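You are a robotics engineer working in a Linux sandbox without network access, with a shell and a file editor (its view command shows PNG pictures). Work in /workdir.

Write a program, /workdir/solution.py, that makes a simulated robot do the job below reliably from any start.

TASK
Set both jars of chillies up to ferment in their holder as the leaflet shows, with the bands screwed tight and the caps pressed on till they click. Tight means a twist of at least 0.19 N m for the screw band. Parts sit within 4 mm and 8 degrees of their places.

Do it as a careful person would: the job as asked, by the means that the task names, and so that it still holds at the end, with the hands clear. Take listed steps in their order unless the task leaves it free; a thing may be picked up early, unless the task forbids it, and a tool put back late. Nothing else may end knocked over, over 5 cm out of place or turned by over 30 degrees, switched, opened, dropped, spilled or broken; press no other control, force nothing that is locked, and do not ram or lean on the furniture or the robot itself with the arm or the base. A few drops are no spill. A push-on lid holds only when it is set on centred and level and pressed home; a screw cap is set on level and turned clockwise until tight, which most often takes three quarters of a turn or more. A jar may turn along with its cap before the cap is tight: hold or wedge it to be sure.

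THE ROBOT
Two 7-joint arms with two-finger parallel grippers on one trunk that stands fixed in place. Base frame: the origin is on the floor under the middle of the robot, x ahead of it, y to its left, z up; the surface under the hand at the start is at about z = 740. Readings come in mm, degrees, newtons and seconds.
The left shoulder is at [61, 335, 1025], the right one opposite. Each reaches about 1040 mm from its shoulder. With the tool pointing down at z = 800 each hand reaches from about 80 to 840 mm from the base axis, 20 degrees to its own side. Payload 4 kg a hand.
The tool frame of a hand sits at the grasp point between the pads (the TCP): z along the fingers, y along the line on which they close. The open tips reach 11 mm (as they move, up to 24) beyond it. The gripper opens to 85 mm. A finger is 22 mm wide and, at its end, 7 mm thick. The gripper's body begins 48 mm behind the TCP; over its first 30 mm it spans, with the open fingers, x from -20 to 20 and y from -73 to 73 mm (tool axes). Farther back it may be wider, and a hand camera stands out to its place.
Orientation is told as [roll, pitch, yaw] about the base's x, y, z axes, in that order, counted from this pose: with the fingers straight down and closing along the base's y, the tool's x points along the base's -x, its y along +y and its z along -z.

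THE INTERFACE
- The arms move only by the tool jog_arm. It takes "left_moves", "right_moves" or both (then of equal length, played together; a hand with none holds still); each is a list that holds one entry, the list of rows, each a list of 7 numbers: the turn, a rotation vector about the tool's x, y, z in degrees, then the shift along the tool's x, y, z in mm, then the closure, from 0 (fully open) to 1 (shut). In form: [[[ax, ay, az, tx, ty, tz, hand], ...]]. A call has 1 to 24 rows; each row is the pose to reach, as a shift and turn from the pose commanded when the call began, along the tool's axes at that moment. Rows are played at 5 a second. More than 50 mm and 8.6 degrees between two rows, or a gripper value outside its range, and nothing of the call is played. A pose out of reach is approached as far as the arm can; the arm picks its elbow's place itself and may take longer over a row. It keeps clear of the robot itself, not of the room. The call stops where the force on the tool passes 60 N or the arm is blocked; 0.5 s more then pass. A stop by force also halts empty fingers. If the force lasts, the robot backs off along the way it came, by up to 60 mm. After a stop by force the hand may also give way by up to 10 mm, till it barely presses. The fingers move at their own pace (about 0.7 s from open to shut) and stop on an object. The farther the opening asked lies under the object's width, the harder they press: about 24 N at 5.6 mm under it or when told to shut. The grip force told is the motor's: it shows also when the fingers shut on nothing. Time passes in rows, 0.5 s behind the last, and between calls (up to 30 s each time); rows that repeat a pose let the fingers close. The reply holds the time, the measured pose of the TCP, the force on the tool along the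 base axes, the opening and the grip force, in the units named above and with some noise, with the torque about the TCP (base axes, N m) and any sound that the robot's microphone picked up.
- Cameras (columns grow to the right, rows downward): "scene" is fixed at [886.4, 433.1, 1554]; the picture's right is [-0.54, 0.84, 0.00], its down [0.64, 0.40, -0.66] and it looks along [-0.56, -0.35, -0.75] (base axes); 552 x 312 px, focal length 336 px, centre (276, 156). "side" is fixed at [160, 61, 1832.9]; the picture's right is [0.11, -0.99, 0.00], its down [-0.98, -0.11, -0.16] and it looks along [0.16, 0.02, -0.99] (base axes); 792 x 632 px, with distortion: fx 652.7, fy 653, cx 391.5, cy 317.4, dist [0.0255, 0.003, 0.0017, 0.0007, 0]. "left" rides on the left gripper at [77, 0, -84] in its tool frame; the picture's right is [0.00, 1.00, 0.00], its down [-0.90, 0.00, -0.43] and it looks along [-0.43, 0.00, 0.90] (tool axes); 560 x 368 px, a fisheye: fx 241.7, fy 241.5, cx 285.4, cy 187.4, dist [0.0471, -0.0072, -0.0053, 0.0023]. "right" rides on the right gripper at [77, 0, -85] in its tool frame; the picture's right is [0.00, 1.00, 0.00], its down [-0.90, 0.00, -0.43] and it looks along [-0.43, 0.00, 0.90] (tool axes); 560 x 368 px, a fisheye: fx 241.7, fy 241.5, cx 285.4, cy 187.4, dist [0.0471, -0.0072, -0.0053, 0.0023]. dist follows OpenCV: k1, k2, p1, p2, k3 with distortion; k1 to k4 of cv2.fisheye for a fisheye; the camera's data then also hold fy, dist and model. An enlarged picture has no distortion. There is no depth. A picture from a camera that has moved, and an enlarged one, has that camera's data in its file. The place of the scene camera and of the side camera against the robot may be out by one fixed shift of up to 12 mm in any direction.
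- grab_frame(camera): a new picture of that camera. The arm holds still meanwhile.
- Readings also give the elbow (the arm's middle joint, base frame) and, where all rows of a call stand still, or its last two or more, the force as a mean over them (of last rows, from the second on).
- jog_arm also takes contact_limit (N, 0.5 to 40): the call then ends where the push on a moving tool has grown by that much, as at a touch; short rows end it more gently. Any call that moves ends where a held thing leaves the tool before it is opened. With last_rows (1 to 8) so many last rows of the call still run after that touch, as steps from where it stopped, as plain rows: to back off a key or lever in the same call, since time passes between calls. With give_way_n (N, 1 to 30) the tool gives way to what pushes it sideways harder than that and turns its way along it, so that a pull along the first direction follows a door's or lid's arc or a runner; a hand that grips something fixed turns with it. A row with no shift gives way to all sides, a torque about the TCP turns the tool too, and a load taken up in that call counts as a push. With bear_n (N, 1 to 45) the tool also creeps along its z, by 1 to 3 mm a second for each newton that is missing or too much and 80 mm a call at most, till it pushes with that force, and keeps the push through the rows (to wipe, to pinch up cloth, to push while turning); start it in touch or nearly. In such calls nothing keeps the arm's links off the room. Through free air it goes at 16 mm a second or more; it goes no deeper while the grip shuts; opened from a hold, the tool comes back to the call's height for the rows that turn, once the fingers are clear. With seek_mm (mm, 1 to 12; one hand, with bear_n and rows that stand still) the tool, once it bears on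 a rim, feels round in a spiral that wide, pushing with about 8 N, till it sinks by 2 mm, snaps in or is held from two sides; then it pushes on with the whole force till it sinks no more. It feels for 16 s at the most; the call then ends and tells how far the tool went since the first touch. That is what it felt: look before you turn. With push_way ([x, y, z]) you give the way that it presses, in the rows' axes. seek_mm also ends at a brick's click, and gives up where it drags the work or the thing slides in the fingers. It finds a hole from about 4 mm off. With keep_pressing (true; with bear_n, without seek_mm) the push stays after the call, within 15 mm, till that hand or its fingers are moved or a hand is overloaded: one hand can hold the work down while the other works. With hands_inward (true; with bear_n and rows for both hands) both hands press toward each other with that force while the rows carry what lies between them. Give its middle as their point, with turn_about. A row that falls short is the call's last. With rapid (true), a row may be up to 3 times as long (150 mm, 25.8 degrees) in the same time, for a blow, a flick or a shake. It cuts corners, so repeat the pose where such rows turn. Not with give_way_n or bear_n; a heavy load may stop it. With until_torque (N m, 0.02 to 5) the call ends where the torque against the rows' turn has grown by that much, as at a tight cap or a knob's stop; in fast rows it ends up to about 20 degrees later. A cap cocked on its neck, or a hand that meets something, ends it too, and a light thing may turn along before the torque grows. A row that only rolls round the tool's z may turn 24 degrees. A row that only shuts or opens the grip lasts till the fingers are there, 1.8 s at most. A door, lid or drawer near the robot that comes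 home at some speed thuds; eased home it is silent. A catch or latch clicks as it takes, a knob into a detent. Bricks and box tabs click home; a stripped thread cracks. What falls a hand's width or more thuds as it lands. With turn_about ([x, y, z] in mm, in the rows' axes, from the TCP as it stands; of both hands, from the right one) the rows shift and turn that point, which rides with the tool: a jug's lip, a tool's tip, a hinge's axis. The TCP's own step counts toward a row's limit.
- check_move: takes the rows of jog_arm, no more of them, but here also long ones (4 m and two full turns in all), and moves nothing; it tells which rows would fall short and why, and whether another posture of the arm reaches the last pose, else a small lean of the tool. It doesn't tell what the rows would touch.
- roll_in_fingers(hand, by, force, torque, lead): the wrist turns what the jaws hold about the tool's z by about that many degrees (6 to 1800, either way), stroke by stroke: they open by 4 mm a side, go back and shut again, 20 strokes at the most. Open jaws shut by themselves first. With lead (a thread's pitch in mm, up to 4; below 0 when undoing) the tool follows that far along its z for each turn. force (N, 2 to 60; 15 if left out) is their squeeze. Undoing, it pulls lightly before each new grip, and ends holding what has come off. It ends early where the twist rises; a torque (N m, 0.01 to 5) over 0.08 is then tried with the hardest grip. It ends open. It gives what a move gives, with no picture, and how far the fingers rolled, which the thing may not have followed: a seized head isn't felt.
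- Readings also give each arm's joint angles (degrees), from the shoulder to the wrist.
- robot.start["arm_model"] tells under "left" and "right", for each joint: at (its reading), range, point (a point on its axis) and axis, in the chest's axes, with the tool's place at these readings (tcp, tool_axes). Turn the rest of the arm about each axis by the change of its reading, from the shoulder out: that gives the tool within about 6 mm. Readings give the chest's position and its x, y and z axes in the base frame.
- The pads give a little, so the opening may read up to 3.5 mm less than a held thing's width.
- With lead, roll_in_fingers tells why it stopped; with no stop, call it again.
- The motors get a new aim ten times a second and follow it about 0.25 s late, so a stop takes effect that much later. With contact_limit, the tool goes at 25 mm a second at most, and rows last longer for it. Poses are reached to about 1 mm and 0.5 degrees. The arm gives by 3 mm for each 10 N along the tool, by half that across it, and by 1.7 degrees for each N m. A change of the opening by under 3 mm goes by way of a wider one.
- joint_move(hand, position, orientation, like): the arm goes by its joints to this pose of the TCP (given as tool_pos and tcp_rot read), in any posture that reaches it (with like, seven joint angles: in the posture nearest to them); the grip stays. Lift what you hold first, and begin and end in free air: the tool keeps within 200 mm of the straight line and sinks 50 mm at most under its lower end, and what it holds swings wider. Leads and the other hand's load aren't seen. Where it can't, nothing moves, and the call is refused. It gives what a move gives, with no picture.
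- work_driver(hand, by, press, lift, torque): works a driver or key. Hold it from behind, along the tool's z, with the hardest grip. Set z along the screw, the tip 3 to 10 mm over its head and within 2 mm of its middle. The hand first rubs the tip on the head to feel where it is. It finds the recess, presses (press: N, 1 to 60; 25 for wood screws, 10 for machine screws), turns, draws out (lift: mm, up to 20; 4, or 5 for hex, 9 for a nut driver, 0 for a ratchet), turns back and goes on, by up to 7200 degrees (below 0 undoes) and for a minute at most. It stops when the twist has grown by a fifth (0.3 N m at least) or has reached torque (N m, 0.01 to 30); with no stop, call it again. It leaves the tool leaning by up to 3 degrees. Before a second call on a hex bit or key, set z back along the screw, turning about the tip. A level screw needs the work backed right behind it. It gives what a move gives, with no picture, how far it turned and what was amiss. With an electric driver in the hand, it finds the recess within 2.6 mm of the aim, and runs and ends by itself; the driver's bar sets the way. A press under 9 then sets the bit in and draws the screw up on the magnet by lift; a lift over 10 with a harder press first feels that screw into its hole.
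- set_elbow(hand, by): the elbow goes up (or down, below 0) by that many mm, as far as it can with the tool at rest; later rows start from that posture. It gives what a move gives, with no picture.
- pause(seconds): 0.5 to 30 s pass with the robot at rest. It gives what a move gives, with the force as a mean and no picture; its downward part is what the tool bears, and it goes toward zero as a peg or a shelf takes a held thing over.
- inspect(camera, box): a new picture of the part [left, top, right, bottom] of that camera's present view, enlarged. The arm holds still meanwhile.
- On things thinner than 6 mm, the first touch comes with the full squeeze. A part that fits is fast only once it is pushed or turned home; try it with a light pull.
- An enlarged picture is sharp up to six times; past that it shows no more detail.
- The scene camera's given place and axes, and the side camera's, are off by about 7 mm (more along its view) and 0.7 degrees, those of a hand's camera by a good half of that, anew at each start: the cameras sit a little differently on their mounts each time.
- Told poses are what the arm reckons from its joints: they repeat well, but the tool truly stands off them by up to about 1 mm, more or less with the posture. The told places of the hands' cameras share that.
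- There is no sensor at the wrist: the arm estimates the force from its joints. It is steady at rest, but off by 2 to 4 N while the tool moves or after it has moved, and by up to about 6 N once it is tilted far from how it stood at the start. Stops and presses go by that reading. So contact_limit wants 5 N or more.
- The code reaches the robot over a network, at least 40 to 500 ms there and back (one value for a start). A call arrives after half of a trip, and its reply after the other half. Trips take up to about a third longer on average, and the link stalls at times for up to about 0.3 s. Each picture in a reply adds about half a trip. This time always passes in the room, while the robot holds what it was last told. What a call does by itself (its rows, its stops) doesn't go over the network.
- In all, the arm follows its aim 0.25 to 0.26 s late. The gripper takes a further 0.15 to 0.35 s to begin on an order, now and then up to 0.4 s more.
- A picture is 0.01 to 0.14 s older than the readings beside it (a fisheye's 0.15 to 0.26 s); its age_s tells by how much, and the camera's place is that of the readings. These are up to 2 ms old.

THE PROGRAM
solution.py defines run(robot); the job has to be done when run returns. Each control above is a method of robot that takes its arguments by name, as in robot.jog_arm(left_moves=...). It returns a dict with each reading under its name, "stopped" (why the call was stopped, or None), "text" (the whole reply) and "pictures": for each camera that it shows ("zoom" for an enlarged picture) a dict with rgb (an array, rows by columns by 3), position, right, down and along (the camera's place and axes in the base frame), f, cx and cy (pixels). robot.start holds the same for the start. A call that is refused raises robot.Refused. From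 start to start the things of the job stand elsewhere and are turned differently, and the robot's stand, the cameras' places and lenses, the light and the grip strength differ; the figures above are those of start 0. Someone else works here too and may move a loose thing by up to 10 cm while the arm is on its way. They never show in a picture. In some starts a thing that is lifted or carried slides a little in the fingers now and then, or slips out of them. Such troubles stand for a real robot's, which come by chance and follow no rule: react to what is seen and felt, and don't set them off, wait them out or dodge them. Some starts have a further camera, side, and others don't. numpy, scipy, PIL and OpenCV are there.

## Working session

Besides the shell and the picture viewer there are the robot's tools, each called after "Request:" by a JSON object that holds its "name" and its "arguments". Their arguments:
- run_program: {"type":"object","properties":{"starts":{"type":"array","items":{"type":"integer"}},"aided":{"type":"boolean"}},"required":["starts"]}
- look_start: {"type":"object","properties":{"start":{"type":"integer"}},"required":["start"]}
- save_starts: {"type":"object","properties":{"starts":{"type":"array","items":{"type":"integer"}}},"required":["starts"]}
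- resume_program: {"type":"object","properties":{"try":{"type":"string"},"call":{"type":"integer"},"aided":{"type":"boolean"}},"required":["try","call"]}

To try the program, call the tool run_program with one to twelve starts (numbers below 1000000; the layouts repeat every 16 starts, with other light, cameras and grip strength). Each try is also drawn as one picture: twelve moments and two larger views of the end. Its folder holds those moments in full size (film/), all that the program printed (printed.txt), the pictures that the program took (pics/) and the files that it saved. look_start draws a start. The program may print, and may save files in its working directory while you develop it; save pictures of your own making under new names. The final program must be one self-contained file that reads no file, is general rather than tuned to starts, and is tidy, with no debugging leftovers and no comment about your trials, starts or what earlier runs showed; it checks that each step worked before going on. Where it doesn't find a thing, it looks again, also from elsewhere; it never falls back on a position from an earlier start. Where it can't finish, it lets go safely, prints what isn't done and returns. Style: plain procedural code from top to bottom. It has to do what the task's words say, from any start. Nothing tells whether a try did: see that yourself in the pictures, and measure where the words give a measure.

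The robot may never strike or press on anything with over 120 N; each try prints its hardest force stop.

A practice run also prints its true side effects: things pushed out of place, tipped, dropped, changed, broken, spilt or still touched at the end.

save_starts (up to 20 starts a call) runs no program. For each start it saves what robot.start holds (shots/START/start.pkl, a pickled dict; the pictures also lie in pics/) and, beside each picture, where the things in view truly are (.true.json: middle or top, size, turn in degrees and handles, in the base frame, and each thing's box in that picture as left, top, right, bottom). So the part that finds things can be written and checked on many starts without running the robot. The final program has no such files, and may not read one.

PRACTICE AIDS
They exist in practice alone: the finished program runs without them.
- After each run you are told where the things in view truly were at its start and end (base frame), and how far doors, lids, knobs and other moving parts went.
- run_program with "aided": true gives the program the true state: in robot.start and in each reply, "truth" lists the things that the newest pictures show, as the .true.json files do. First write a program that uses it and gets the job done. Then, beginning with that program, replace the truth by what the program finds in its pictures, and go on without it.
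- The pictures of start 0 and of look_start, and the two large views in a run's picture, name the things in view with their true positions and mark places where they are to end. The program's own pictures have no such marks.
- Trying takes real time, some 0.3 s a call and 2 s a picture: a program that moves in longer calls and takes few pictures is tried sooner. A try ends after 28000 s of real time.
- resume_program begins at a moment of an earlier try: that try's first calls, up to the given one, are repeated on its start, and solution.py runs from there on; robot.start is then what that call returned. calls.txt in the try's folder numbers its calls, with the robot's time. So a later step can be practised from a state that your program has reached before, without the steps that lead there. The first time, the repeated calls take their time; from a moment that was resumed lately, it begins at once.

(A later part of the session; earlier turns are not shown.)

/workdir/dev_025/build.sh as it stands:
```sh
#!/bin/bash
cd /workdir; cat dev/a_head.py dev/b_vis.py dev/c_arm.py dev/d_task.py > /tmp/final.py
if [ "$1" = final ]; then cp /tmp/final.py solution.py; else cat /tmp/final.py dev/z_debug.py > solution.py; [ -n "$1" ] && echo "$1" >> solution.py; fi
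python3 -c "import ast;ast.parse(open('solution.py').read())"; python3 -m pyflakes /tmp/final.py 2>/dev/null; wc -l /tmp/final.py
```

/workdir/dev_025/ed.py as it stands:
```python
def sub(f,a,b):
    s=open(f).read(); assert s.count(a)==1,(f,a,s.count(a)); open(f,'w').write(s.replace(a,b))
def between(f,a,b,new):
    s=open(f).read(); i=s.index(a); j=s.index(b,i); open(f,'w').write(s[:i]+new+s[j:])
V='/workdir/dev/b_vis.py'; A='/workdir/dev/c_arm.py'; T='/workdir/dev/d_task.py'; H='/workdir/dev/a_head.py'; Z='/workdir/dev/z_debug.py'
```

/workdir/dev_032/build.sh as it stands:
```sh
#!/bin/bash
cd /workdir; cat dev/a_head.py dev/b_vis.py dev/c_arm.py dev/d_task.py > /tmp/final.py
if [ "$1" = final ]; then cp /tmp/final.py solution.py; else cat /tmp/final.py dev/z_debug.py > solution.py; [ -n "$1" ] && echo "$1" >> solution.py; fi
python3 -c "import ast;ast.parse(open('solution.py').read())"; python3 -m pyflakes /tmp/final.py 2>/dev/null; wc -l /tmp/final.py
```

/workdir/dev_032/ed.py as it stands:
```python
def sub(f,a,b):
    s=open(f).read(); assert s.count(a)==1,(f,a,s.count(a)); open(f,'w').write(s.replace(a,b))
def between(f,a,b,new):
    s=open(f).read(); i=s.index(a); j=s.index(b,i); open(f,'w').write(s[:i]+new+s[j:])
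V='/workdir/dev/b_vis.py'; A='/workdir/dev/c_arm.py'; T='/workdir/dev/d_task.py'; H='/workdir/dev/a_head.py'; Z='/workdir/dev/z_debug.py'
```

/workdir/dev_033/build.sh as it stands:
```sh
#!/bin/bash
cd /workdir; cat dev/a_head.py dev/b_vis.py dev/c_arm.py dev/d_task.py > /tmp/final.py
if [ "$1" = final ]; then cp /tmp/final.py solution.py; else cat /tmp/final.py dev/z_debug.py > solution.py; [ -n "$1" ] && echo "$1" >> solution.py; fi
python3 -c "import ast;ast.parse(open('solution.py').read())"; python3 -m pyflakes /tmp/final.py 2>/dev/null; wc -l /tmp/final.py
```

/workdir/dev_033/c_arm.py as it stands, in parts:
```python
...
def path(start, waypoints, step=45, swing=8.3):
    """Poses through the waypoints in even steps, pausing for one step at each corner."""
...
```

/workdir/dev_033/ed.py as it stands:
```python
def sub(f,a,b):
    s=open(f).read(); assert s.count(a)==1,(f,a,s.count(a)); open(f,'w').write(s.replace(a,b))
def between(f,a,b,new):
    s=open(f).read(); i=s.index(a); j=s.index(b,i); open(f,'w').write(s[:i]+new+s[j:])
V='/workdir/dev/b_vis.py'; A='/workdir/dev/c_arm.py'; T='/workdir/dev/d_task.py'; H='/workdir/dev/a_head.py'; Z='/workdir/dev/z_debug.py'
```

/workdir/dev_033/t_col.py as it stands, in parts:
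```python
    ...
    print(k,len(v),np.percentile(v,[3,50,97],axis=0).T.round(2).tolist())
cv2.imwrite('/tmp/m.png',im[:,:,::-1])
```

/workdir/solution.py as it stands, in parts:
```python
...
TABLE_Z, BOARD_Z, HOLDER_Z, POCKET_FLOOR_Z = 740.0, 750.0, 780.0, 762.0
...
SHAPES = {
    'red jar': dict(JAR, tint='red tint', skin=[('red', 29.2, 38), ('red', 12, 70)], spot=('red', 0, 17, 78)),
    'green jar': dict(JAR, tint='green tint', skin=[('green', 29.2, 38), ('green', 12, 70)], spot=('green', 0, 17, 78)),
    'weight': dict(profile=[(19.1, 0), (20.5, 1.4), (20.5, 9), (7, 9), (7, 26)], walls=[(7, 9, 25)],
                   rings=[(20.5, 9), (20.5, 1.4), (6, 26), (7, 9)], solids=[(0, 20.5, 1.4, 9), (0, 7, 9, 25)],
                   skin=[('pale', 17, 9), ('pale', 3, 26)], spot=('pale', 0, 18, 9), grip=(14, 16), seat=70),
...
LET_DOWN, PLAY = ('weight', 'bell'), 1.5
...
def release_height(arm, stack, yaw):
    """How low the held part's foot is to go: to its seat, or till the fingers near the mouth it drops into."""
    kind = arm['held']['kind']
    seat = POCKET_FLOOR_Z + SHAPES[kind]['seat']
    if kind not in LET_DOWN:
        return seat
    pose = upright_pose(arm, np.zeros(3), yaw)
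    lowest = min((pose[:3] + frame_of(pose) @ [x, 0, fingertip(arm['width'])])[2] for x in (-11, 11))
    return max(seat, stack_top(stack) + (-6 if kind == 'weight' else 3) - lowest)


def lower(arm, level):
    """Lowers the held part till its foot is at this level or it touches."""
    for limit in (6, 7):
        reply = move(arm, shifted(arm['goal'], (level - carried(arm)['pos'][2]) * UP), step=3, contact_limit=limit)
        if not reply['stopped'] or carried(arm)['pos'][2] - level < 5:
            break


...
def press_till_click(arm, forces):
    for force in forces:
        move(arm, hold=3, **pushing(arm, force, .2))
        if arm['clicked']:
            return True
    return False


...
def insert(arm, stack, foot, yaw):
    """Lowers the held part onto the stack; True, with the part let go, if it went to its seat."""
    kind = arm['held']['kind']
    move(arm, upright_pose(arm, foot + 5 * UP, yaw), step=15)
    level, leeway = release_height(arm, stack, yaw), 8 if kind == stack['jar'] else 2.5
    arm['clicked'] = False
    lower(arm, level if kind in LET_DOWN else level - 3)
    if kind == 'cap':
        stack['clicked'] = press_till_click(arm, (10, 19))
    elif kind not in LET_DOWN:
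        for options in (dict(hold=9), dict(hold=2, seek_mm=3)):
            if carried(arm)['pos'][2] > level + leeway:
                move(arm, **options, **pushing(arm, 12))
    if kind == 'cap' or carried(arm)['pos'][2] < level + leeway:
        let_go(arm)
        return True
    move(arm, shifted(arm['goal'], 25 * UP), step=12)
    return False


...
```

```bash
cd /workdir && python3 - <<'E'
exec(open('/workdir/dev/ed.py').read())
sub(T,'''    """How low the held part's foot is to go: to its seat, or till the fingers near the mouth it drops into."""
    kind = arm['held']['kind']
    seat = POCKET_FLOOR_Z + SHAPES[kind]['seat']
    if kind not in LET_DOWN:
        return seat
''','''    """How low the held part's foot is to go: to its seat, or till the fingers near the mouth it drops into.

    A band stops just short and settles by itself, so that the thread does not jolt the jar and shift the weight.
    """
    kind = arm['held']['kind']
    seat = POCKET_FLOOR_Z + SHAPES[kind]['seat']
    if kind not in LET_DOWN:
        return seat + 3.5 if kind == 'band' else seat
''')
sub(T,'''    arm['clicked'] = False
    lower(arm, level if kind in LET_DOWN else level - 3)
    if kind == 'cap':
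        stack['clicked'] = press_till_click(arm, (10, 19))
    elif kind not in LET_DOWN:
''','''    arm['clicked'], pressed = False, kind not in (*LET_DOWN, 'band')
    lower(arm, level - 3 if pressed else level)
    if kind == 'cap':
        stack['clicked'] = press_till_click(arm, (10, 19))
    elif pressed:
''')
E
dev/build.sh final; diff /tmp/keep_solution.py solution.py; awk 'length>120' solution.py | wc -l
```

```text
1634 /tmp/final.py
1295c1295,1298
<     """How low the held part's foot is to go: to its seat, or till the fingers near the mouth it drops into."""
---
>     """How low the held part's foot is to go: to its seat, or till the fingers near the mouth it drops into.
> 
>     A band stops just short and settles by itself, so that the thread does not jolt the jar and shift the weight.
>     """
1299c1302
<         return seat
---
>         return seat + 3.5 if kind == 'band' else seat
1338,1339c1341,1342
<     arm['clicked'] = False
<     lower(arm, level if kind in LET_DOWN else level - 3)
---
>     arm['clicked'], pressed = False, kind not in (*LET_DOWN, 'band')
>     lower(arm, level - 3 if pressed else level)
1342c1345
<     elif kind not in LET_DOWN:
---
>     elif pressed:
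0
```

Request:
{"name": "run_program", "arguments": {"starts": [197,198,199,200,201,202,203,204,205,206,207,208]}}

```text
start 197: the program ran to its end; ended at 724 s after 422 calls; force stops 0; side effects: none; picture: runs/042_start197/film.png
truly, at the start (base frame, mm): red chilli jar middle [642.0, 344.0, 800.0], turned -26.0 degrees; pickling weight middle [675.0, 457.0, 763.0], turned 107.0 degrees; grommet lid middle [361.0, 144.0, 762.0], turned -95.0 degrees; airlock cup middle [475.0, 265.0, 783.0], turned -99.0 degrees; airlock bell middle [669.0, 164.0, 768.0], turned 19.0 degrees; green chilli jar middle [634.0, -40.0, 800.0], turned 144.0 degrees; pickling weight middle [630.0, -159.0, 763.0], turned 165.0 degrees; grommet lid middle [537.0, 6.0, 762.0], turned 17.0 degrees; airlock cup middle [349.0, 287.0, 773.0], turned -154.0 degrees; airlock bell middle [345.0, 213.0, 758.0], turned 62.0 degrees; screw band middle [405.0, 398.0, 758.0], turned 124.0 degrees; airlock cap middle [489.0, 363.0, 756.0], turned 28.0 degrees; screw band middle [420.0, -73.0, 758.0], turned 164.0 degrees; airlock cap middle [421.0, -192.0, 756.0], turned -127.0 degrees; blue prep board middle [520.0, 160.0, 753.0], turned -90.0 degrees; jar holder middle [570.0, 160.0, 765.0], turned -90.0 degrees
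truly, at the end (base frame, mm): red chilli jar middle [569.0, 216.0, 812.0], turned -34.0 degrees; pickling weight middle [568.0, 216.0, 845.0], turned 97.0 degrees; grommet lid middle [570.0, 216.0, 868.0], turned -102.0 degrees; airlock cup middle [570.0, 106.0, 898.0], turned -99.0 degrees; airlock bell middle [571.0, 106.0, 910.0], turned -37.0 degrees; green chilli jar middle [570.0, 105.0, 812.0], turned 47.0 degrees; pickling weight middle [570.0, 106.0, 845.0], turned 174.0 degrees; grommet lid middle [570.0, 106.0, 868.0], turned -5.0 degrees; airlock cup middle [569.0, 216.0, 898.0], turned -154.0 degrees; airlock bell middle [570.0, 216.0, 910.0], turned 58.0 degrees; screw band middle [569.0, 216.0, 860.0], turned -96.0 degrees; airlock cap middle [569.0, 216.0, 928.0], turned 43.0 degrees; screw band middle [570.0, 105.0, 860.0], turned -55.0 degrees; airlock cap middle [570.0, 106.0, 928.0], turned -127.0 degrees; red drumette middle [670.0, -412.0, 758.0], turned 176.0 degrees; yellow drumette middle [670.0, -349.0, 759.0], turned -2.0 degrees
Both jars are set up.

start 198: the program ran to its end; ended at 654 s after 453 calls; force stops 0; side effects: none; picture: runs/042_start198/film.png
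truly, at the start (base frame, mm): red chilli jar middle [521.0, 257.0, 800.0], turned -14.0 degrees; pickling weight middle [411.0, 221.0, 763.0], turned -140.0 degrees; grommet lid middle [281.0, 305.0, 762.0], turned 13.0 degrees; airlock cup middle [516.0, -116.0, 783.0], turned 40.0 degrees; airlock bell middle [577.0, 93.0, 768.0], turned 97.0 degrees; green chilli jar middle [366.0, 26.0, 800.0], turned -168.0 degrees; pickling weight middle [253.0, -48.0, 761.0], turned 8.0 degrees; grommet lid middle [361.0, 110.0, 762.0], turned -44.0 degrees; airlock cup middle [391.0, -40.0, 783.0], turned 80.0 degrees; airlock bell middle [574.0, -242.0, 768.0], turned -89.0 degrees; screw band middle [432.0, 379.0, 758.0], turned -84.0 degrees; airlock cap middle [511.0, 435.0, 756.0], turned 86.0 degrees; screw band middle [448.0, -270.0, 758.0], turned -55.0 degrees; airlock cap middle [332.0, -76.0, 756.0], turned 24.0 degrees; brown drumette middle [570.0, -388.0, 758.0], turned -176.0 degrees; jar holder middle [470.0, 60.0, 765.0], turned -90.0 degrees
truly, at the end (base frame, mm): red chilli jar middle [469.0, 115.0, 812.0], turned -21.0 degrees; pickling weight middle [469.0, 115.0, 845.0], turned -151.0 degrees; grommet lid middle [469.0, 115.0, 868.0], turned 6.0 degrees; airlock cup middle [469.0, 4.0, 898.0], turned -20.0 degrees; airlock bell middle [469.0, 114.0, 910.0], turned -123.0 degrees; green chilli jar middle [469.0, 5.0, 812.0], turned 99.0 degrees; pickling weight middle [469.0, 5.0, 845.0], turned 1.0 degrees; grommet lid middle [469.0, 4.0, 868.0], turned -98.0 degrees; airlock cup middle [469.0, 114.0, 898.0], turned 95.0 degrees; airlock bell middle [470.0, 4.0, 910.0], turned -88.0 degrees; screw band middle [469.0, 115.0, 860.0], turned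 56.0 degrees; airlock cap middle [469.0, 114.0, 928.0], turned 85.0 degrees; screw band middle [469.0, 5.0, 860.0], turned 83.0 degrees; airlock cap middle [469.0, 4.0, 928.0], turned 24.0 degrees; yellow drumette middle [570.0, -449.0, 759.0], turned -2.0 degrees; red drumette middle [570.0, -512.0, 758.0], turned 176.0 degrees
Both jars are set up.

start 199: the program ran to its end; ended at 754 s after 494 calls; force stops 0; side effects: none; picture: runs/042_start199/film.png
truly, at the start (base frame, mm): red chilli jar middle [286.0, 260.0, 795.0], turned 72.0 degrees; pickling weight middle [386.0, 132.0, 763.0], turned 163.0 degrees; grommet lid middle [523.0, 336.0, 762.0], turned 1.0 degrees; airlock cup middle [616.0, 45.0, 783.0], turned -19.0 degrees; airlock bell middle [328.0, -148.0, 768.0], turned -27.0 degrees; green chilli jar middle [546.0, -395.0, 800.0], turned -146.0 degrees; pickling weight middle [429.0, -74.0, 763.0], turned -9.0 degrees; grommet lid middle [574.0, -282.0, 762.0], turned 162.0 degrees; airlock cup middle [313.0, 69.0, 783.0], turned -57.0 degrees; airlock bell middle [312.0, -272.0, 768.0], turned 12.0 degrees; screw band middle [560.0, 243.0, 758.0], turned 116.0 degrees; airlock cap middle [419.0, 287.0, 756.0], turned -154.0 degrees; screw band middle [391.0, -260.0, 758.0], turned -78.0 degrees; airlock cap middle [318.0, -335.0, 756.0], turned -70.0 degrees; jar holder middle [520.0, -40.0, 765.0], turned -90.0 degrees; blue prep board middle [470.0, -40.0, 753.0], turned -90.0 degrees
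truly, at the end (base frame, mm): red chilli jar middle [519.0, 15.0, 812.0], turned -83.0 degrees; pickling weight middle [520.0, 13.0, 845.0], turned -62.0 degrees; grommet lid middle [519.0, 14.0, 868.0], turned -13.0 degrees; airlock cup middle [520.0, -96.0, 898.0], turned 101.0 degrees; airlock bell middle [519.0, 14.0, 910.0], turned -31.0 degrees; green chilli jar middle [520.0, -96.0, 812.0], turned 108.0 degrees; pickling weight middle [518.0, -95.0, 845.0], turned -176.0 degrees; grommet lid middle [520.0, -96.0, 868.0], turned 140.0 degrees; airlock cup middle [519.0, 14.0, 898.0], turned -57.0 degrees; airlock bell middle [520.0, -97.0, 910.0], turned 135.0 degrees; screw band middle [519.0, 15.0, 860.0], turned -113.0 degrees; airlock cap middle [519.0, 14.0, 928.0], turned -155.0 degrees; screw band middle [520.0, -96.0, 860.0], turned 52.0 degrees; airlock cap middle [520.0, -96.0, 928.0], turned 141.0 degrees; yellow drumette middle [620.0, -549.0, 759.0], turned -2.0 degrees; brown drumette middle [620.0, -488.0, 758.0], turned -176.0 degrees
green jar: the fingers did not close on the weight
green jar: the weight is not where it was
Both jars are set up.

start 200: the program ran to its end; ended at 816 s after 477 calls; force stops 0; side effects: none; picture: runs/042_start200/film.png
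truly, at the start (base frame, mm): red chilli jar middle [405.0, 380.0, 800.0], turned -125.0 degrees; pickling weight middle [303.0, 355.0, 763.0], turned 158.0 degrees; grommet lid middle [413.0, 262.0, 762.0], turned 146.0 degrees; airlock cup middle [317.0, -235.0, 783.0], turned -154.0 degrees; airlock bell middle [346.0, 184.0, 768.0], turned -143.0 degrees; green chilli jar middle [328.0, -328.0, 800.0], turned -108.0 degrees; pickling weight middle [563.0, -337.0, 763.0], turned 79.0 degrees; grommet lid middle [466.0, -160.0, 762.0], turned 100.0 degrees; airlock cup middle [268.0, 265.0, 783.0], turned 164.0 degrees; airlock bell middle [564.0, 81.0, 768.0], turned -65.0 degrees; screw band middle [552.0, 209.0, 758.0], turned -11.0 degrees; airlock cap middle [375.0, 59.0, 756.0], turned 148.0 degrees; screw band middle [389.0, -186.0, 758.0], turned 170.0 degrees; airlock cap middle [256.0, -119.0, 755.0], turned 62.0 degrees; jar holder middle [470.0, 10.0, 765.0], turned -90.0 degrees; blue prep board middle [420.0, 10.0, 753.0], turned -90.0 degrees
truly, at the end (base frame, mm): red chilli jar middle [470.0, 65.0, 812.0], turned -49.0 degrees; pickling weight middle [469.0, 65.0, 845.0], turned -151.0 degrees; grommet lid middle [469.0, 64.0, 868.0], turned 98.0 degrees; airlock cup middle [470.0, -46.0, 898.0], turned 161.0 degrees; airlock bell middle [470.0, 65.0, 910.0], turned -147.0 degrees; green chilli jar middle [469.0, -45.0, 812.0], turned -26.0 degrees; pickling weight middle [470.0, -45.0, 845.0], turned 70.0 degrees; grommet lid middle [469.0, -46.0, 868.0], turned 91.0 degrees; airlock cup middle [469.0, 65.0, 898.0], turned -166.0 degrees; airlock bell middle [470.0, -45.0, 910.0], turned 58.0 degrees; screw band middle [470.0, 65.0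, 860.0], turned -103.0 degrees; airlock cap middle [469.0, 65.0, 928.0], turned -167.0 degrees; screw band middle [469.0, -45.0, 860.0], turned -54.0 degrees; airlock cap middle [470.0, -46.0, 928.0], turned -174.0 degrees; yellow drumette middle [570.0, -499.0, 759.0], turned -2.0 degrees; brown drumette middle [570.0, -438.0, 758.0], turned -176.0 degrees
red jar: the fingers did not close on the lid
red jar: the lid is not where it was
Both jars are set up.

start 201: the program ran to its end; ended at 724 s after 452 calls; force stops 0; side effects: none; picture: runs/042_start201/film.png
truly, at the start (base frame, mm): red chilli jar middle [367.0, 346.0, 800.0], turned 167.0 degrees; pickling weight middle [574.0, 382.0, 763.0], turned 82.0 degrees; grommet lid middle [288.0, 190.0, 754.0], turned 174.0 degrees; airlock cup middle [420.0, -203.0, 783.0], turned -31.0 degrees; airlock bell middle [292.0, -30.0, 758.0], turned -30.0 degrees; green chilli jar middle [558.0, -100.0, 800.0], turned -25.0 degrees; pickling weight middle [332.0, -183.0, 763.0], turned -58.0 degrees; grommet lid middle [424.0, 69.0, 762.0], turned 178.0 degrees; airlock cup middle [320.0, 261.0, 783.0], turned 19.0 degrees; airlock bell middle [281.0, 132.0, 758.0], turned -88.0 degrees; screw band middle [501.0, 388.0, 758.0], turned 94.0 degrees; airlock cap middle [462.0, 265.0, 756.0], turned -115.0 degrees; screw band middle [570.0, -230.0, 758.0], turned -53.0 degrees; airlock cap middle [347.0, -67.0, 756.0], turned 41.0 degrees; jar holder middle [520.0, 60.0, 765.0], turned -90.0 degrees; blue prep board middle [470.0, 60.0, 753.0], turned -90.0 degrees
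truly, at the end (base frame, mm): red chilli jar middle [520.0, 115.0, 812.0], turned 72.0 degrees; pickling weight middle [520.0, 116.0, 845.0], turned 76.0 degrees; grommet lid middle [520.0, 115.0, 868.0], turned -170.0 degrees; airlock cup middle [520.0, 5.0, 898.0], turned -76.0 degrees; airlock bell middle [520.0, 5.0, 910.0], turned -33.0 degrees; green chilli jar middle [521.0, 5.0, 812.0], turned 54.0 degrees; pickling weight middle [520.0, 5.0, 845.0], turned -67.0 degrees; grommet lid middle [520.0, 5.0, 868.0], turned 100.0 degrees; airlock cup middle [519.0, 116.0, 898.0], turned 34.0 degrees; airlock bell middle [520.0, 116.0, 910.0], turned -87.0 degrees; screw band middle [520.0, 115.0, 860.0], turned -125.0 degrees; airlock cap middle [519.0, 116.0, 928.0], turned -115.0 degrees; screw band middle [521.0, 5.0, 860.0], turned -163.0 degrees; airlock cap middle [520.0, 5.0, 928.0], turned 41.0 degrees; yellow drumette middle [620.0, -449.0, 759.0], turned -2.0 degrees; red drumette middle [620.0, -512.0, 758.0], turned 176.0 degrees
green jar: the green jar is not where it was
green jar: the band slipped out of the fingers
Both jars are set up.

start 202: the program ran to its end; ended at 818 s after 463 calls; force stops 0; side effects: none; picture: runs/042_start202/film.png
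truly, at the start (base frame, mm): red chilli jar middle [580.0, 232.0, 800.0], turned -23.0 degrees; pickling weight middle [663.0, 298.0, 753.0], turned 152.0 degrees; grommet lid middle [419.0, 376.0, 762.0], turned 166.0 degrees; airlock cup middle [303.0, -220.0, 773.0], turned 73.0 degrees; airlock bell middle [490.0, 415.0, 750.0], turned -178.0 degrees; green chilli jar middle [474.0, -368.0, 800.0], turned -18.0 degrees; pickling weight middle [610.0, 62.0, 763.0], turned -42.0 degrees; grommet lid middle [412.0, 26.0, 762.0], turned -95.0 degrees; airlock cup middle [281.0, -143.0, 773.0], turned -180.0 degrees; airlock bell middle [438.0, -211.0, 768.0], turned -171.0 degrees; screw band middle [474.0, 238.0, 758.0], turned -132.0 degrees; airlock cap middle [333.0, 345.0, 756.0], turned 103.0 degrees; screw band middle [381.0, -306.0, 758.0], turned -140.0 degrees; airlock cap middle [299.0, -85.0, 753.0], turned 115.0 degrees; jar holder middle [520.0, 10.0, 765.0], turned -90.0 degrees; blue prep board middle [470.0, 10.0, 753.0], turned -90.0 degrees
truly, at the end (base frame, mm): red chilli jar middle [520.0, 64.0, 812.0], turned 36.0 degrees; pickling weight middle [519.0, 65.0, 845.0], turned 117.0 degrees; grommet lid middle [520.0, 64.0, 868.0], turned 135.0 degrees; airlock cup middle [520.0, -46.0, 898.0], turned 28.0 degrees; airlock bell middle [521.0, 64.0, 910.0], turned 56.0 degrees; green chilli jar middle [521.0, -46.0, 812.0], turned -118.0 degrees; pickling weight middle [520.0, -46.0, 845.0], turned -51.0 degrees; grommet lid middle [520.0, -46.0, 868.0], turned 119.0 degrees; airlock cup middle [520.0, 64.0, 898.0], turned -165.0 degrees; airlock bell middle [520.0, -45.0, 910.0], turned -167.0 degrees; screw band middle [520.0, 64.0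, 860.0], turned -18.0 degrees; airlock cap middle [520.0, 64.0, 928.0], turned 73.0 degrees; screw band middle [521.0, -46.0, 860.0], turned -29.0 degrees; airlock cap middle [520.0, -46.0, 928.0], turned 117.0 degrees; yellow drumette middle [620.0, -499.0, 759.0], turned -2.0 degrees; brown drumette middle [620.0, -438.0, 758.0], turned -176.0 degrees
green jar: the band has been moved
green jar: the band is not where it was
Both jars are set up.

start 203: the program ran to its end; ended at 959 s after 533 calls; force stops 0; side effects: none; picture: runs/042_start203/film.png
truly, at the start (base frame, mm): red chilli jar middle [641.0, 248.0, 800.0], turned -136.0 degrees; pickling weight middle [714.0, 334.0, 753.0], turned -62.0 degrees; grommet lid middle [398.0, 368.0, 762.0], turned -63.0 degrees; airlock cup middle [380.0, 113.0, 783.0], turned 47.0 degrees; airlock bell middle [598.0, 424.0, 768.0], turned 156.0 degrees; green chilli jar middle [594.0, -100.0, 800.0], turned 61.0 degrees; pickling weight middle [595.0, -182.0, 763.0], turned -15.0 degrees; grommet lid middle [466.0, 145.0, 762.0], turned -166.0 degrees; airlock cup middle [393.0, 222.0, 783.0], turned -123.0 degrees; airlock bell middle [337.0, -26.0, 750.0], turned 92.0 degrees; screw band middle [540.0, 270.0, 758.0], turned -170.0 degrees; airlock cap middle [528.0, 398.0, 756.0], turned -128.0 degrees; screw band middle [505.0, -280.0, 758.0], turned -69.0 degrees; airlock cap middle [512.0, -205.0, 756.0], turned 7.0 degrees; jar holder middle [570.0, 60.0, 765.0], turned -90.0 degrees; blue prep board middle [520.0, 60.0, 753.0], turned -90.0 degrees
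truly, at the end (base frame, mm): red chilli jar middle [570.0, 114.0, 812.0], turned 96.0 degrees; pickling weight middle [570.0, 115.0, 845.0], turned -162.0 degrees; grommet lid middle [569.0, 114.0, 868.0], turned -105.0 degrees; airlock cup middle [570.0, 4.0, 898.0], turned 2.0 degrees; airlock bell middle [569.0, 113.0, 910.0], turned -24.0 degrees; green chilli jar middle [570.0, 4.0, 812.0], turned 143.0 degrees; pickling weight middle [570.0, 5.0, 845.0], turned 71.0 degrees; grommet lid middle [571.0, 4.0, 868.0], turned 156.0 degrees; airlock cup middle [569.0, 114.0, 898.0], turned 72.0 degrees; airlock bell middle [571.0, 4.0, 910.0], turned -79.0 degrees; screw band middle [570.0, 114.0, 860.0], turned -61.0 degrees; airlock cap middle [569.0, 114.0, 928.0], turned 156.0 degrees; screw band middle [570.0, 4.0, 860.0], turned 147.0 degrees; airlock cap middle [570.0, 4.0, 928.0], turned 7.0 degrees; yellow drumette middle [670.0, -449.0, 759.0], turned -2.0 degrees; red drumette middle [670.0, -512.0, 758.0], turned 176.0 degrees
green jar: the weight slipped out of the fingers
green jar: the fingers met something beside the band
green jar: the band is not where it was
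red jar: the cap sits askew
Not done: red jar: the cap was not heard to click

start 204: the program ran to its end; ended at 808 s after 474 calls; force stops 0; side effects: none; picture: runs/042_start204/film.png
truly, at the start (base frame, mm): red chilli jar middle [595.0, 183.0, 800.0], turned 75.0 degrees; pickling weight middle [571.0, 398.0, 761.0], turned -56.0 degrees; grommet lid middle [431.0, 257.0, 762.0], turned -68.0 degrees; airlock cup middle [372.0, 111.0, 783.0], turned 64.0 degrees; airlock bell middle [364.0, 329.0, 768.0], turned -70.0 degrees; green chilli jar middle [532.0, -163.0, 800.0], turned -136.0 degrees; pickling weight middle [662.0, -352.0, 763.0], turned 61.0 degrees; grommet lid middle [344.0, -134.0, 757.0], turned -135.0 degrees; airlock cup middle [486.0, 15.0, 766.0], turned -95.0 degrees; airlock bell middle [494.0, -341.0, 768.0], turned -169.0 degrees; screw band middle [511.0, 219.0, 758.0], turned 105.0 degrees; airlock cap middle [653.0, 372.0, 756.0], turned 152.0 degrees; screw band middle [563.0, -354.0, 758.0], turned 72.0 degrees; airlock cap middle [374.0, -246.0, 756.0], turned 150.0 degrees; jar holder middle [570.0, 10.0, 765.0], turned -90.0 degrees; blue prep board middle [520.0, 10.0, 753.0], turned -90.0 degrees
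truly, at the end (base frame, mm): red chilli jar middle [569.0, 65.0, 812.0], turned 143.0 degrees; pickling weight middle [569.0, 66.0, 845.0], turned 101.0 degrees; grommet lid middle [569.0, 65.0, 868.0], turned -2.0 degrees; airlock cup middle [569.0, 64.0, 898.0], turned 79.0 degrees; airlock bell middle [569.0, 64.0, 910.0], turned -72.0 degrees; green chilli jar middle [570.0, -45.0, 812.0], turned -60.0 degrees; pickling weight middle [570.0, -47.0, 845.0], turned 44.0 degrees; grommet lid middle [570.0, -45.0, 868.0], turned -150.0 degrees; airlock cup middle [569.0, -46.0, 898.0], turned -42.0 degrees; airlock bell middle [570.0, -45.0, 910.0], turned 83.0 degrees; screw band middle [569.0, 65.0, 860.0], turned -133.0 degrees; airlock cap middle [569.0, 64.0, 928.0], turned 152.0 degrees; screw band middle [570.0, -45.0, 860.0], turned -153.0 degrees; airlock cap middle [569.0, -46.0, 928.0], turned 149.0 degrees; yellow drumette middle [670.0, -499.0, 759.0], turned -2.0 degrees; brown drumette middle [670.0, -438.0, 758.0], turned -176.0 degrees
red jar: the red jar has been moved
red jar: the red jar is not where it was
Both jars are set up.

start 205: the program ran to its end; ended at 674 s after 437 calls; force stops 0; side effects: none; picture: runs/042_start205/film.png
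truly, at the start (base frame, mm): red chilli jar middle [532.0, 532.0, 800.0], turned -148.0 degrees; pickling weight middle [615.0, 308.0, 763.0], turned -173.0 degrees; grommet lid middle [650.0, 433.0, 757.0], turned 61.0 degrees; airlock cup middle [400.0, 141.0, 783.0], turned 31.0 degrees; airlock bell middle [608.0, 181.0, 768.0], turned 173.0 degrees; green chilli jar middle [367.0, -175.0, 800.0], turned 74.0 degrees; pickling weight middle [663.0, -100.0, 753.0], turned 77.0 degrees; grommet lid middle [440.0, -10.0, 762.0], turned 95.0 degrees; airlock cup middle [360.0, -54.0, 783.0], turned 131.0 degrees; airlock bell middle [533.0, -193.0, 768.0], turned -118.0 degrees; screw band middle [398.0, 446.0, 758.0], turned 116.0 degrees; airlock cap middle [312.0, 302.0, 756.0], turned -78.0 degrees; screw band middle [296.0, 130.0, 755.0], turned -159.0 degrees; airlock cap middle [319.0, 48.0, 756.0], turned -153.0 degrees; jar holder middle [520.0, 160.0, 765.0], turned -90.0 degrees; blue prep board middle [470.0, 160.0, 753.0], turned -90.0 degrees
truly, at the end (base frame, mm): red chilli jar middle [520.0, 215.0, 812.0], turned -170.0 degrees; pickling weight middle [520.0, 215.0, 845.0], turned 14.0 degrees; grommet lid middle [520.0, 215.0, 868.0], turned -47.0 degrees; airlock cup middle [520.0, 215.0, 898.0], turned 16.0 degrees; airlock bell middle [520.0, 215.0, 910.0], turned -21.0 degrees; green chilli jar middle [519.0, 105.0, 812.0], turned 149.0 degrees; pickling weight middle [518.0, 105.0, 845.0], turned 153.0 degrees; grommet lid middle [519.0, 106.0, 868.0], turned 80.0 degrees; airlock cup middle [519.0, 105.0, 898.0], turned 146.0 degrees; airlock bell middle [519.0, 105.0, 910.0], turned -122.0 degrees; screw band middle [520.0,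 215.0, 860.0], turned -179.0 degrees; airlock cap middle [520.0, 215.0, 928.0], turned 7.0 degrees; screw band middle [519.0, 105.0, 860.0], turned -34.0 degrees; airlock cap middle [519.0, 105.0, 928.0], turned -154.0 degrees; red drumette middle [620.0, -412.0, 758.0], turned 176.0 degrees; yellow drumette middle [620.0, -349.0, 759.0], turned -2.0 degrees
Both jars are set up.

start 206: the program ran to its end; ended at 738 s after 438 calls; force stops 0; side effects: none; picture: runs/042_start206/film.png
truly, at the start (base frame, mm): red chilli jar middle [394.0, 282.0, 800.0], turned 159.0 degrees; pickling weight middle [476.0, 306.0, 763.0], turned -106.0 degrees; grommet lid middle [671.0, 470.0, 762.0], turned 174.0 degrees; airlock cup middle [337.0, 172.0, 773.0], turned -156.0 degrees; airlock bell middle [672.0, 83.0, 768.0], turned -10.0 degrees; green chilli jar middle [430.0, -23.0, 800.0], turned 0.0 degrees; pickling weight middle [576.0, -177.0, 763.0], turned -15.0 degrees; grommet lid middle [427.0, -228.0, 762.0], turned 62.0 degrees; airlock cup middle [615.0, 285.0, 783.0], turned -15.0 degrees; airlock bell middle [511.0, -101.0, 768.0], turned 131.0 degrees; screw band middle [579.0, 438.0, 758.0], turned 40.0 degrees; airlock cap middle [419.0, 459.0, 756.0], turned 31.0 degrees; screw band middle [642.0, -256.0, 758.0], turned 151.0 degrees; airlock cap middle [580.0, -61.0, 756.0], turned -34.0 degrees; brown drumette middle [670.0, -338.0, 758.0], turned -176.0 degrees; blue prep board middle [520.0, 110.0, 753.0], turned -90.0 degrees
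truly, at the end (base frame, mm): red chilli jar middle [569.0, 164.0, 812.0], turned 152.0 degrees; pickling weight middle [570.0, 164.0, 845.0], turned -111.0 degrees; grommet lid middle [570.0, 164.0, 868.0], turned 166.0 degrees; airlock cup middle [569.0, 55.0, 898.0], turned -141.0 degrees; airlock bell middle [571.0, 164.0, 910.0], turned 32.0 degrees; green chilli jar middle [569.0, 55.0, 812.0], turned -101.0 degrees; pickling weight middle [570.0, 54.0, 845.0], turned 66.0 degrees; grommet lid middle [569.0, 55.0, 868.0], turned 55.0 degrees; airlock cup middle [570.0, 164.0, 898.0], turned -15.0 degrees; airlock bell middle [569.0, 55.0, 910.0], turned 129.0 degrees; screw band middle [569.0, 164.0, 860.0], turned -179.0 degrees; airlock cap middle [570.0, 164.0, 928.0], turned 32.0 degrees; screw band middle [569.0, 55.0, 860.0], turned -73.0 degrees; airlock cap middle [569.0, 55.0, 928.0], turned -35.0 degrees; yellow drumette middle [670.0, -399.0, 759.0], turned -2.0 degrees; red drumette middle [670.0, -462.0, 758.0], turned 176.0 degrees
Both jars are set up.

start 207: the program ran to its end; ended at 732 s after 450 calls; force stops 0; side effects: none; picture: runs/042_start207/film.png
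truly, at the start (base frame, mm): red chilli jar middle [429.0, 246.0, 800.0], turned 136.0 degrees; pickling weight middle [409.0, 414.0, 763.0], turned 77.0 degrees; grommet lid middle [467.0, 22.0, 762.0], turned -45.0 degrees; airlock cup middle [622.0, -36.0, 783.0], turned -147.0 degrees; airlock bell middle [670.0, 285.0, 768.0], turned -5.0 degrees; green chilli jar middle [541.0, -249.0, 800.0], turned 94.0 degrees; pickling weight middle [559.0, -135.0, 763.0], turned -157.0 degrees; grommet lid middle [351.0, 102.0, 759.0], turned 94.0 degrees; airlock cup middle [457.0, 105.0, 783.0], turned -132.0 degrees; airlock bell middle [328.0, -115.0, 758.0], turned 27.0 degrees; screw band middle [710.0, 418.0, 748.0], turned 7.0 degrees; airlock cap middle [518.0, 373.0, 756.0], turned -106.0 degrees; screw band middle [372.0, -200.0, 758.0], turned -14.0 degrees; airlock cap middle [362.0, -28.0, 756.0], turned 80.0 degrees; jar holder middle [570.0, 110.0, 765.0], turned -90.0 degrees; blue prep board middle [520.0, 110.0, 753.0], turned -90.0 degrees
truly, at the end (base frame, mm): red chilli jar middle [570.0, 165.0, 812.0], turned -147.0 degrees; pickling weight middle [569.0, 165.0, 845.0], turned 64.0 degrees; grommet lid middle [570.0, 56.0, 868.0], turned -22.0 degrees; airlock cup middle [570.0, 55.0, 898.0], turned -147.0 degrees; airlock bell middle [570.0, 164.0, 910.0], turned -153.0 degrees; green chilli jar middle [570.0, 56.0, 812.0], turned -1.0 degrees; pickling weight middle [570.0, 55.0, 845.0], turned -163.0 degrees; grommet lid middle [570.0, 164.0, 868.0], turned 82.0 degrees; airlock cup middle [569.0, 164.0, 898.0], turned -146.0 degrees; airlock bell middle [570.0, 56.0, 910.0], turned 29.0 degrees; screw band middle [570.0, 165.0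, 860.0], turned -8.0 degrees; airlock cap middle [569.0, 164.0, 928.0], turned -106.0 degrees; screw band middle [570.0, 56.0, 860.0], turned 143.0 degrees; airlock cap middle [570.0, 55.0, 928.0], turned 79.0 degrees; yellow drumette middle [670.0, -399.0, 759.0], turned -2.0 degrees; red drumette middle [670.0, -462.0, 758.0], turned 176.0 degrees
Both jars are set up.

start 208: the program ran to its end; ended at 791 s after 499 calls; force stops 0; side effects: none; picture: runs/042_start208/film.png
truly, at the start (base frame, mm): red chilli jar middle [574.0, 419.0, 800.0], turned -80.0 degrees; pickling weight middle [516.0, 245.0, 763.0], turned -114.0 degrees; grommet lid middle [392.0, 280.0, 762.0], turned 71.0 degrees; airlock cup middle [296.0, 355.0, 783.0], turned 150.0 degrees; airlock bell middle [302.0, -46.0, 768.0], turned 36.0 degrees; green chilli jar middle [547.0, -173.0, 800.0], turned -94.0 degrees; pickling weight middle [242.0, -85.0, 758.0], turned -125.0 degrees; grommet lid middle [302.0, -276.0, 762.0], turned -58.0 degrees; airlock cup middle [291.0, 38.0, 783.0], turned 103.0 degrees; airlock bell middle [238.0, -144.0, 750.0], turned 89.0 degrees; screw band middle [292.0, 249.0, 758.0], turned -12.0 degrees; airlock cap middle [275.0, 174.0, 756.0], turned 75.0 degrees; screw band middle [341.0, -168.0, 758.0], turned 38.0 degrees; airlock cap middle [564.0, -264.0, 756.0], turned -38.0 degrees; leaflet middle [725.0, 67.0, 873.0], turned -98.0 degrees; jar holder middle [470.0, 60.0, 765.0], turned -90.0 degrees
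truly, at the end (base frame, mm): red chilli jar middle [471.0, 116.0, 812.0], turned -176.0 degrees; pickling weight middle [470.0, 116.0, 845.0], turned -126.0 degrees; grommet lid middle [471.0, 115.0, 868.0], turned 62.0 degrees; airlock cup middle [471.0, 115.0, 898.0], turned 166.0 degrees; airlock bell middle [471.0, 116.0, 910.0], turned 33.0 degrees; green chilli jar middle [470.0, 5.0, 812.0], turned -3.0 degrees; pickling weight middle [470.0, 4.0, 845.0], turned -139.0 degrees; grommet lid middle [469.0, 5.0, 868.0], turned 96.0 degrees; airlock cup middle [469.0, 5.0, 898.0], turned 44.0 degrees; airlock bell middle [468.0, 5.0, 910.0], turned -18.0 degrees; screw band middle [471.0, 116.0, 860.0], turned 93.0 degrees; airlock cap middle [471.0, 115.0, 928.0], turned -52.0 degrees; screw band middle [470.0, 5.0, 860.0], turned 68.0 degrees; airlock cap middle [469.0, 5.0, 928.0], turned -38.0 degrees; yellow drumette middle [570.0, -449.0, 759.0], turned -2.0 degrees; red drumette middle [570.0, -512.0, 758.0], turned 176.0 degrees
Both jars are set up.
```

```bash
cd /workdir && tail -100 runs/042_start203/calls.txt | awk '{printf "%s:%s:%s  ", $1,$2,substr($4,1,4)} END{print ""}'; ls runs/042_start203/pics | grep png | tail -32 | tr '\n' ' '; ls runs/042_start203; python3 - <<'E'
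import glob,cv2,numpy as np,os
f=sorted(glob.glob('/workdir/runs/042_start203/pics/*_zoom.png'))[-28:]
T=[]
for p in f:
    im=cv2.imread(p); s=210/max(im.shape[:2]); im=cv2.resize(im,None,fx=s,fy=s,interpolation=cv2.INTER_AREA); c=np.zeros((210,210,3),np.uint8); c[:im.shape[0],:im.shape[1]]=im[:210,:210]
    cv2.putText(c,os.path.basename(p)[:3],(3,15),0,.5,(0,0,255),2); T.append(c)
cv2.imwrite('/tmp/m.png',np.vstack([np.hstack(T[i:i+7]) for i in range(0,28,7)]))
E
```

```text
434:796.3:chec  435:802.0:jog_  436:804.9:jog_  437:806.1:jog_  438:808.1:jog_  439:809.8:jog_  440:811.2:jog_  441:814.7:jog_  442:815.0:insp  443:818.2:jog_  444:820.0:jog_  445:820.7:chec  446:824.5:jog_  447:824.8:insp  448:825.4:insp  449:826.2:chec  450:828.1:jog_  451:828.5:insp  452:830.9:jog_  453:832.7:jog_  454:833.9:jog_  455:838.0:jog_  456:838.3:insp  457:838.8:insp  458:841.1:jog_  459:842.3:jog_  460:844.7:jog_  461:846.3:jog_  462:848.4:jog_  463:849.8:jog_  464:851.7:jog_  465:852.0:insp  466:855.3:jog_  467:856.9:jog_  468:857.5:chec  469:860.5:jog_  470:860.8:insp  471:861.4:insp  472:862.3:chec  473:864.1:jog_  474:864.4:insp  475:866.7:jog_  476:868.9:jog_  477:870.1:jog_  478:875.4:jog_  479:875.7:insp  480:876.2:insp  481:878.5:jog_  482:880.0:jog_  483:882.3:jog_  484:883.9:jog_  485:886.0:jog_  486:887.4:jog_  487:889.2:jog_  488:889.5:insp  489:890.8:jog_  490:891.7:chec  491:895.8:jog_  492:896.1:insp  493:896.6:insp  494:897.7:chec  495:900.5:jog_  496:900.9:insp  497:901.4:insp  498:902.5:chec  499:905.9:jog_  500:906.3:insp  501:906.8:insp  502:907.9:chec  503:910.8:jog_  504:912.4:jog_  505:912.7:insp  506:915.0:jog_  507:916.6:jog_  508:917.8:jog_  509:923.5:jog_  510:924.7:jog_  511:925.0:insp  512:925.6:insp  513:926.1:insp  514:928.4:jog_  515:929.8:jog_  516:932.2:jog_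  517:933.8:jog_  518:935.5:jog_  519:937.5:jog_  520:938.9:jog_  521:940.8:jog_  522:941.1:insp  523:943.1:jog_  524:944.5:jog_  525:946.4:jog_  526:948.1:jog_  527:949.7:jog_  528:951.1:jog_  529:952.8:jog_  530:954.6:jog_  531:955.0:insp  532:957.6:jog_  533:959.2:jog_  
466_zoom.png 469_zoom.png 472_zoom.png 473_zoom.png 476_zoom.png 482_zoom.png 483_zoom.png 492_zoom.png 497_zoom.png 498_zoom.png 501_zoom.png 507_zoom.png 508_zoom.png 516_zoom.png 521_zoom.png 522_zoom.png 525_zoom.png 530_zoom.png 531_zoom.png 540_zoom.png 544_zoom.png 545_zoom.png 548_zoom.png 549_zoom.png 552_zoom.png 553_zoom.png 557_zoom.png 563_zoom.png 565_zoom.png 566_zoom.png 575_zoom.png 584_zoom.png calls.txt
film
film.png
pics
printed.txt
solution.py
```

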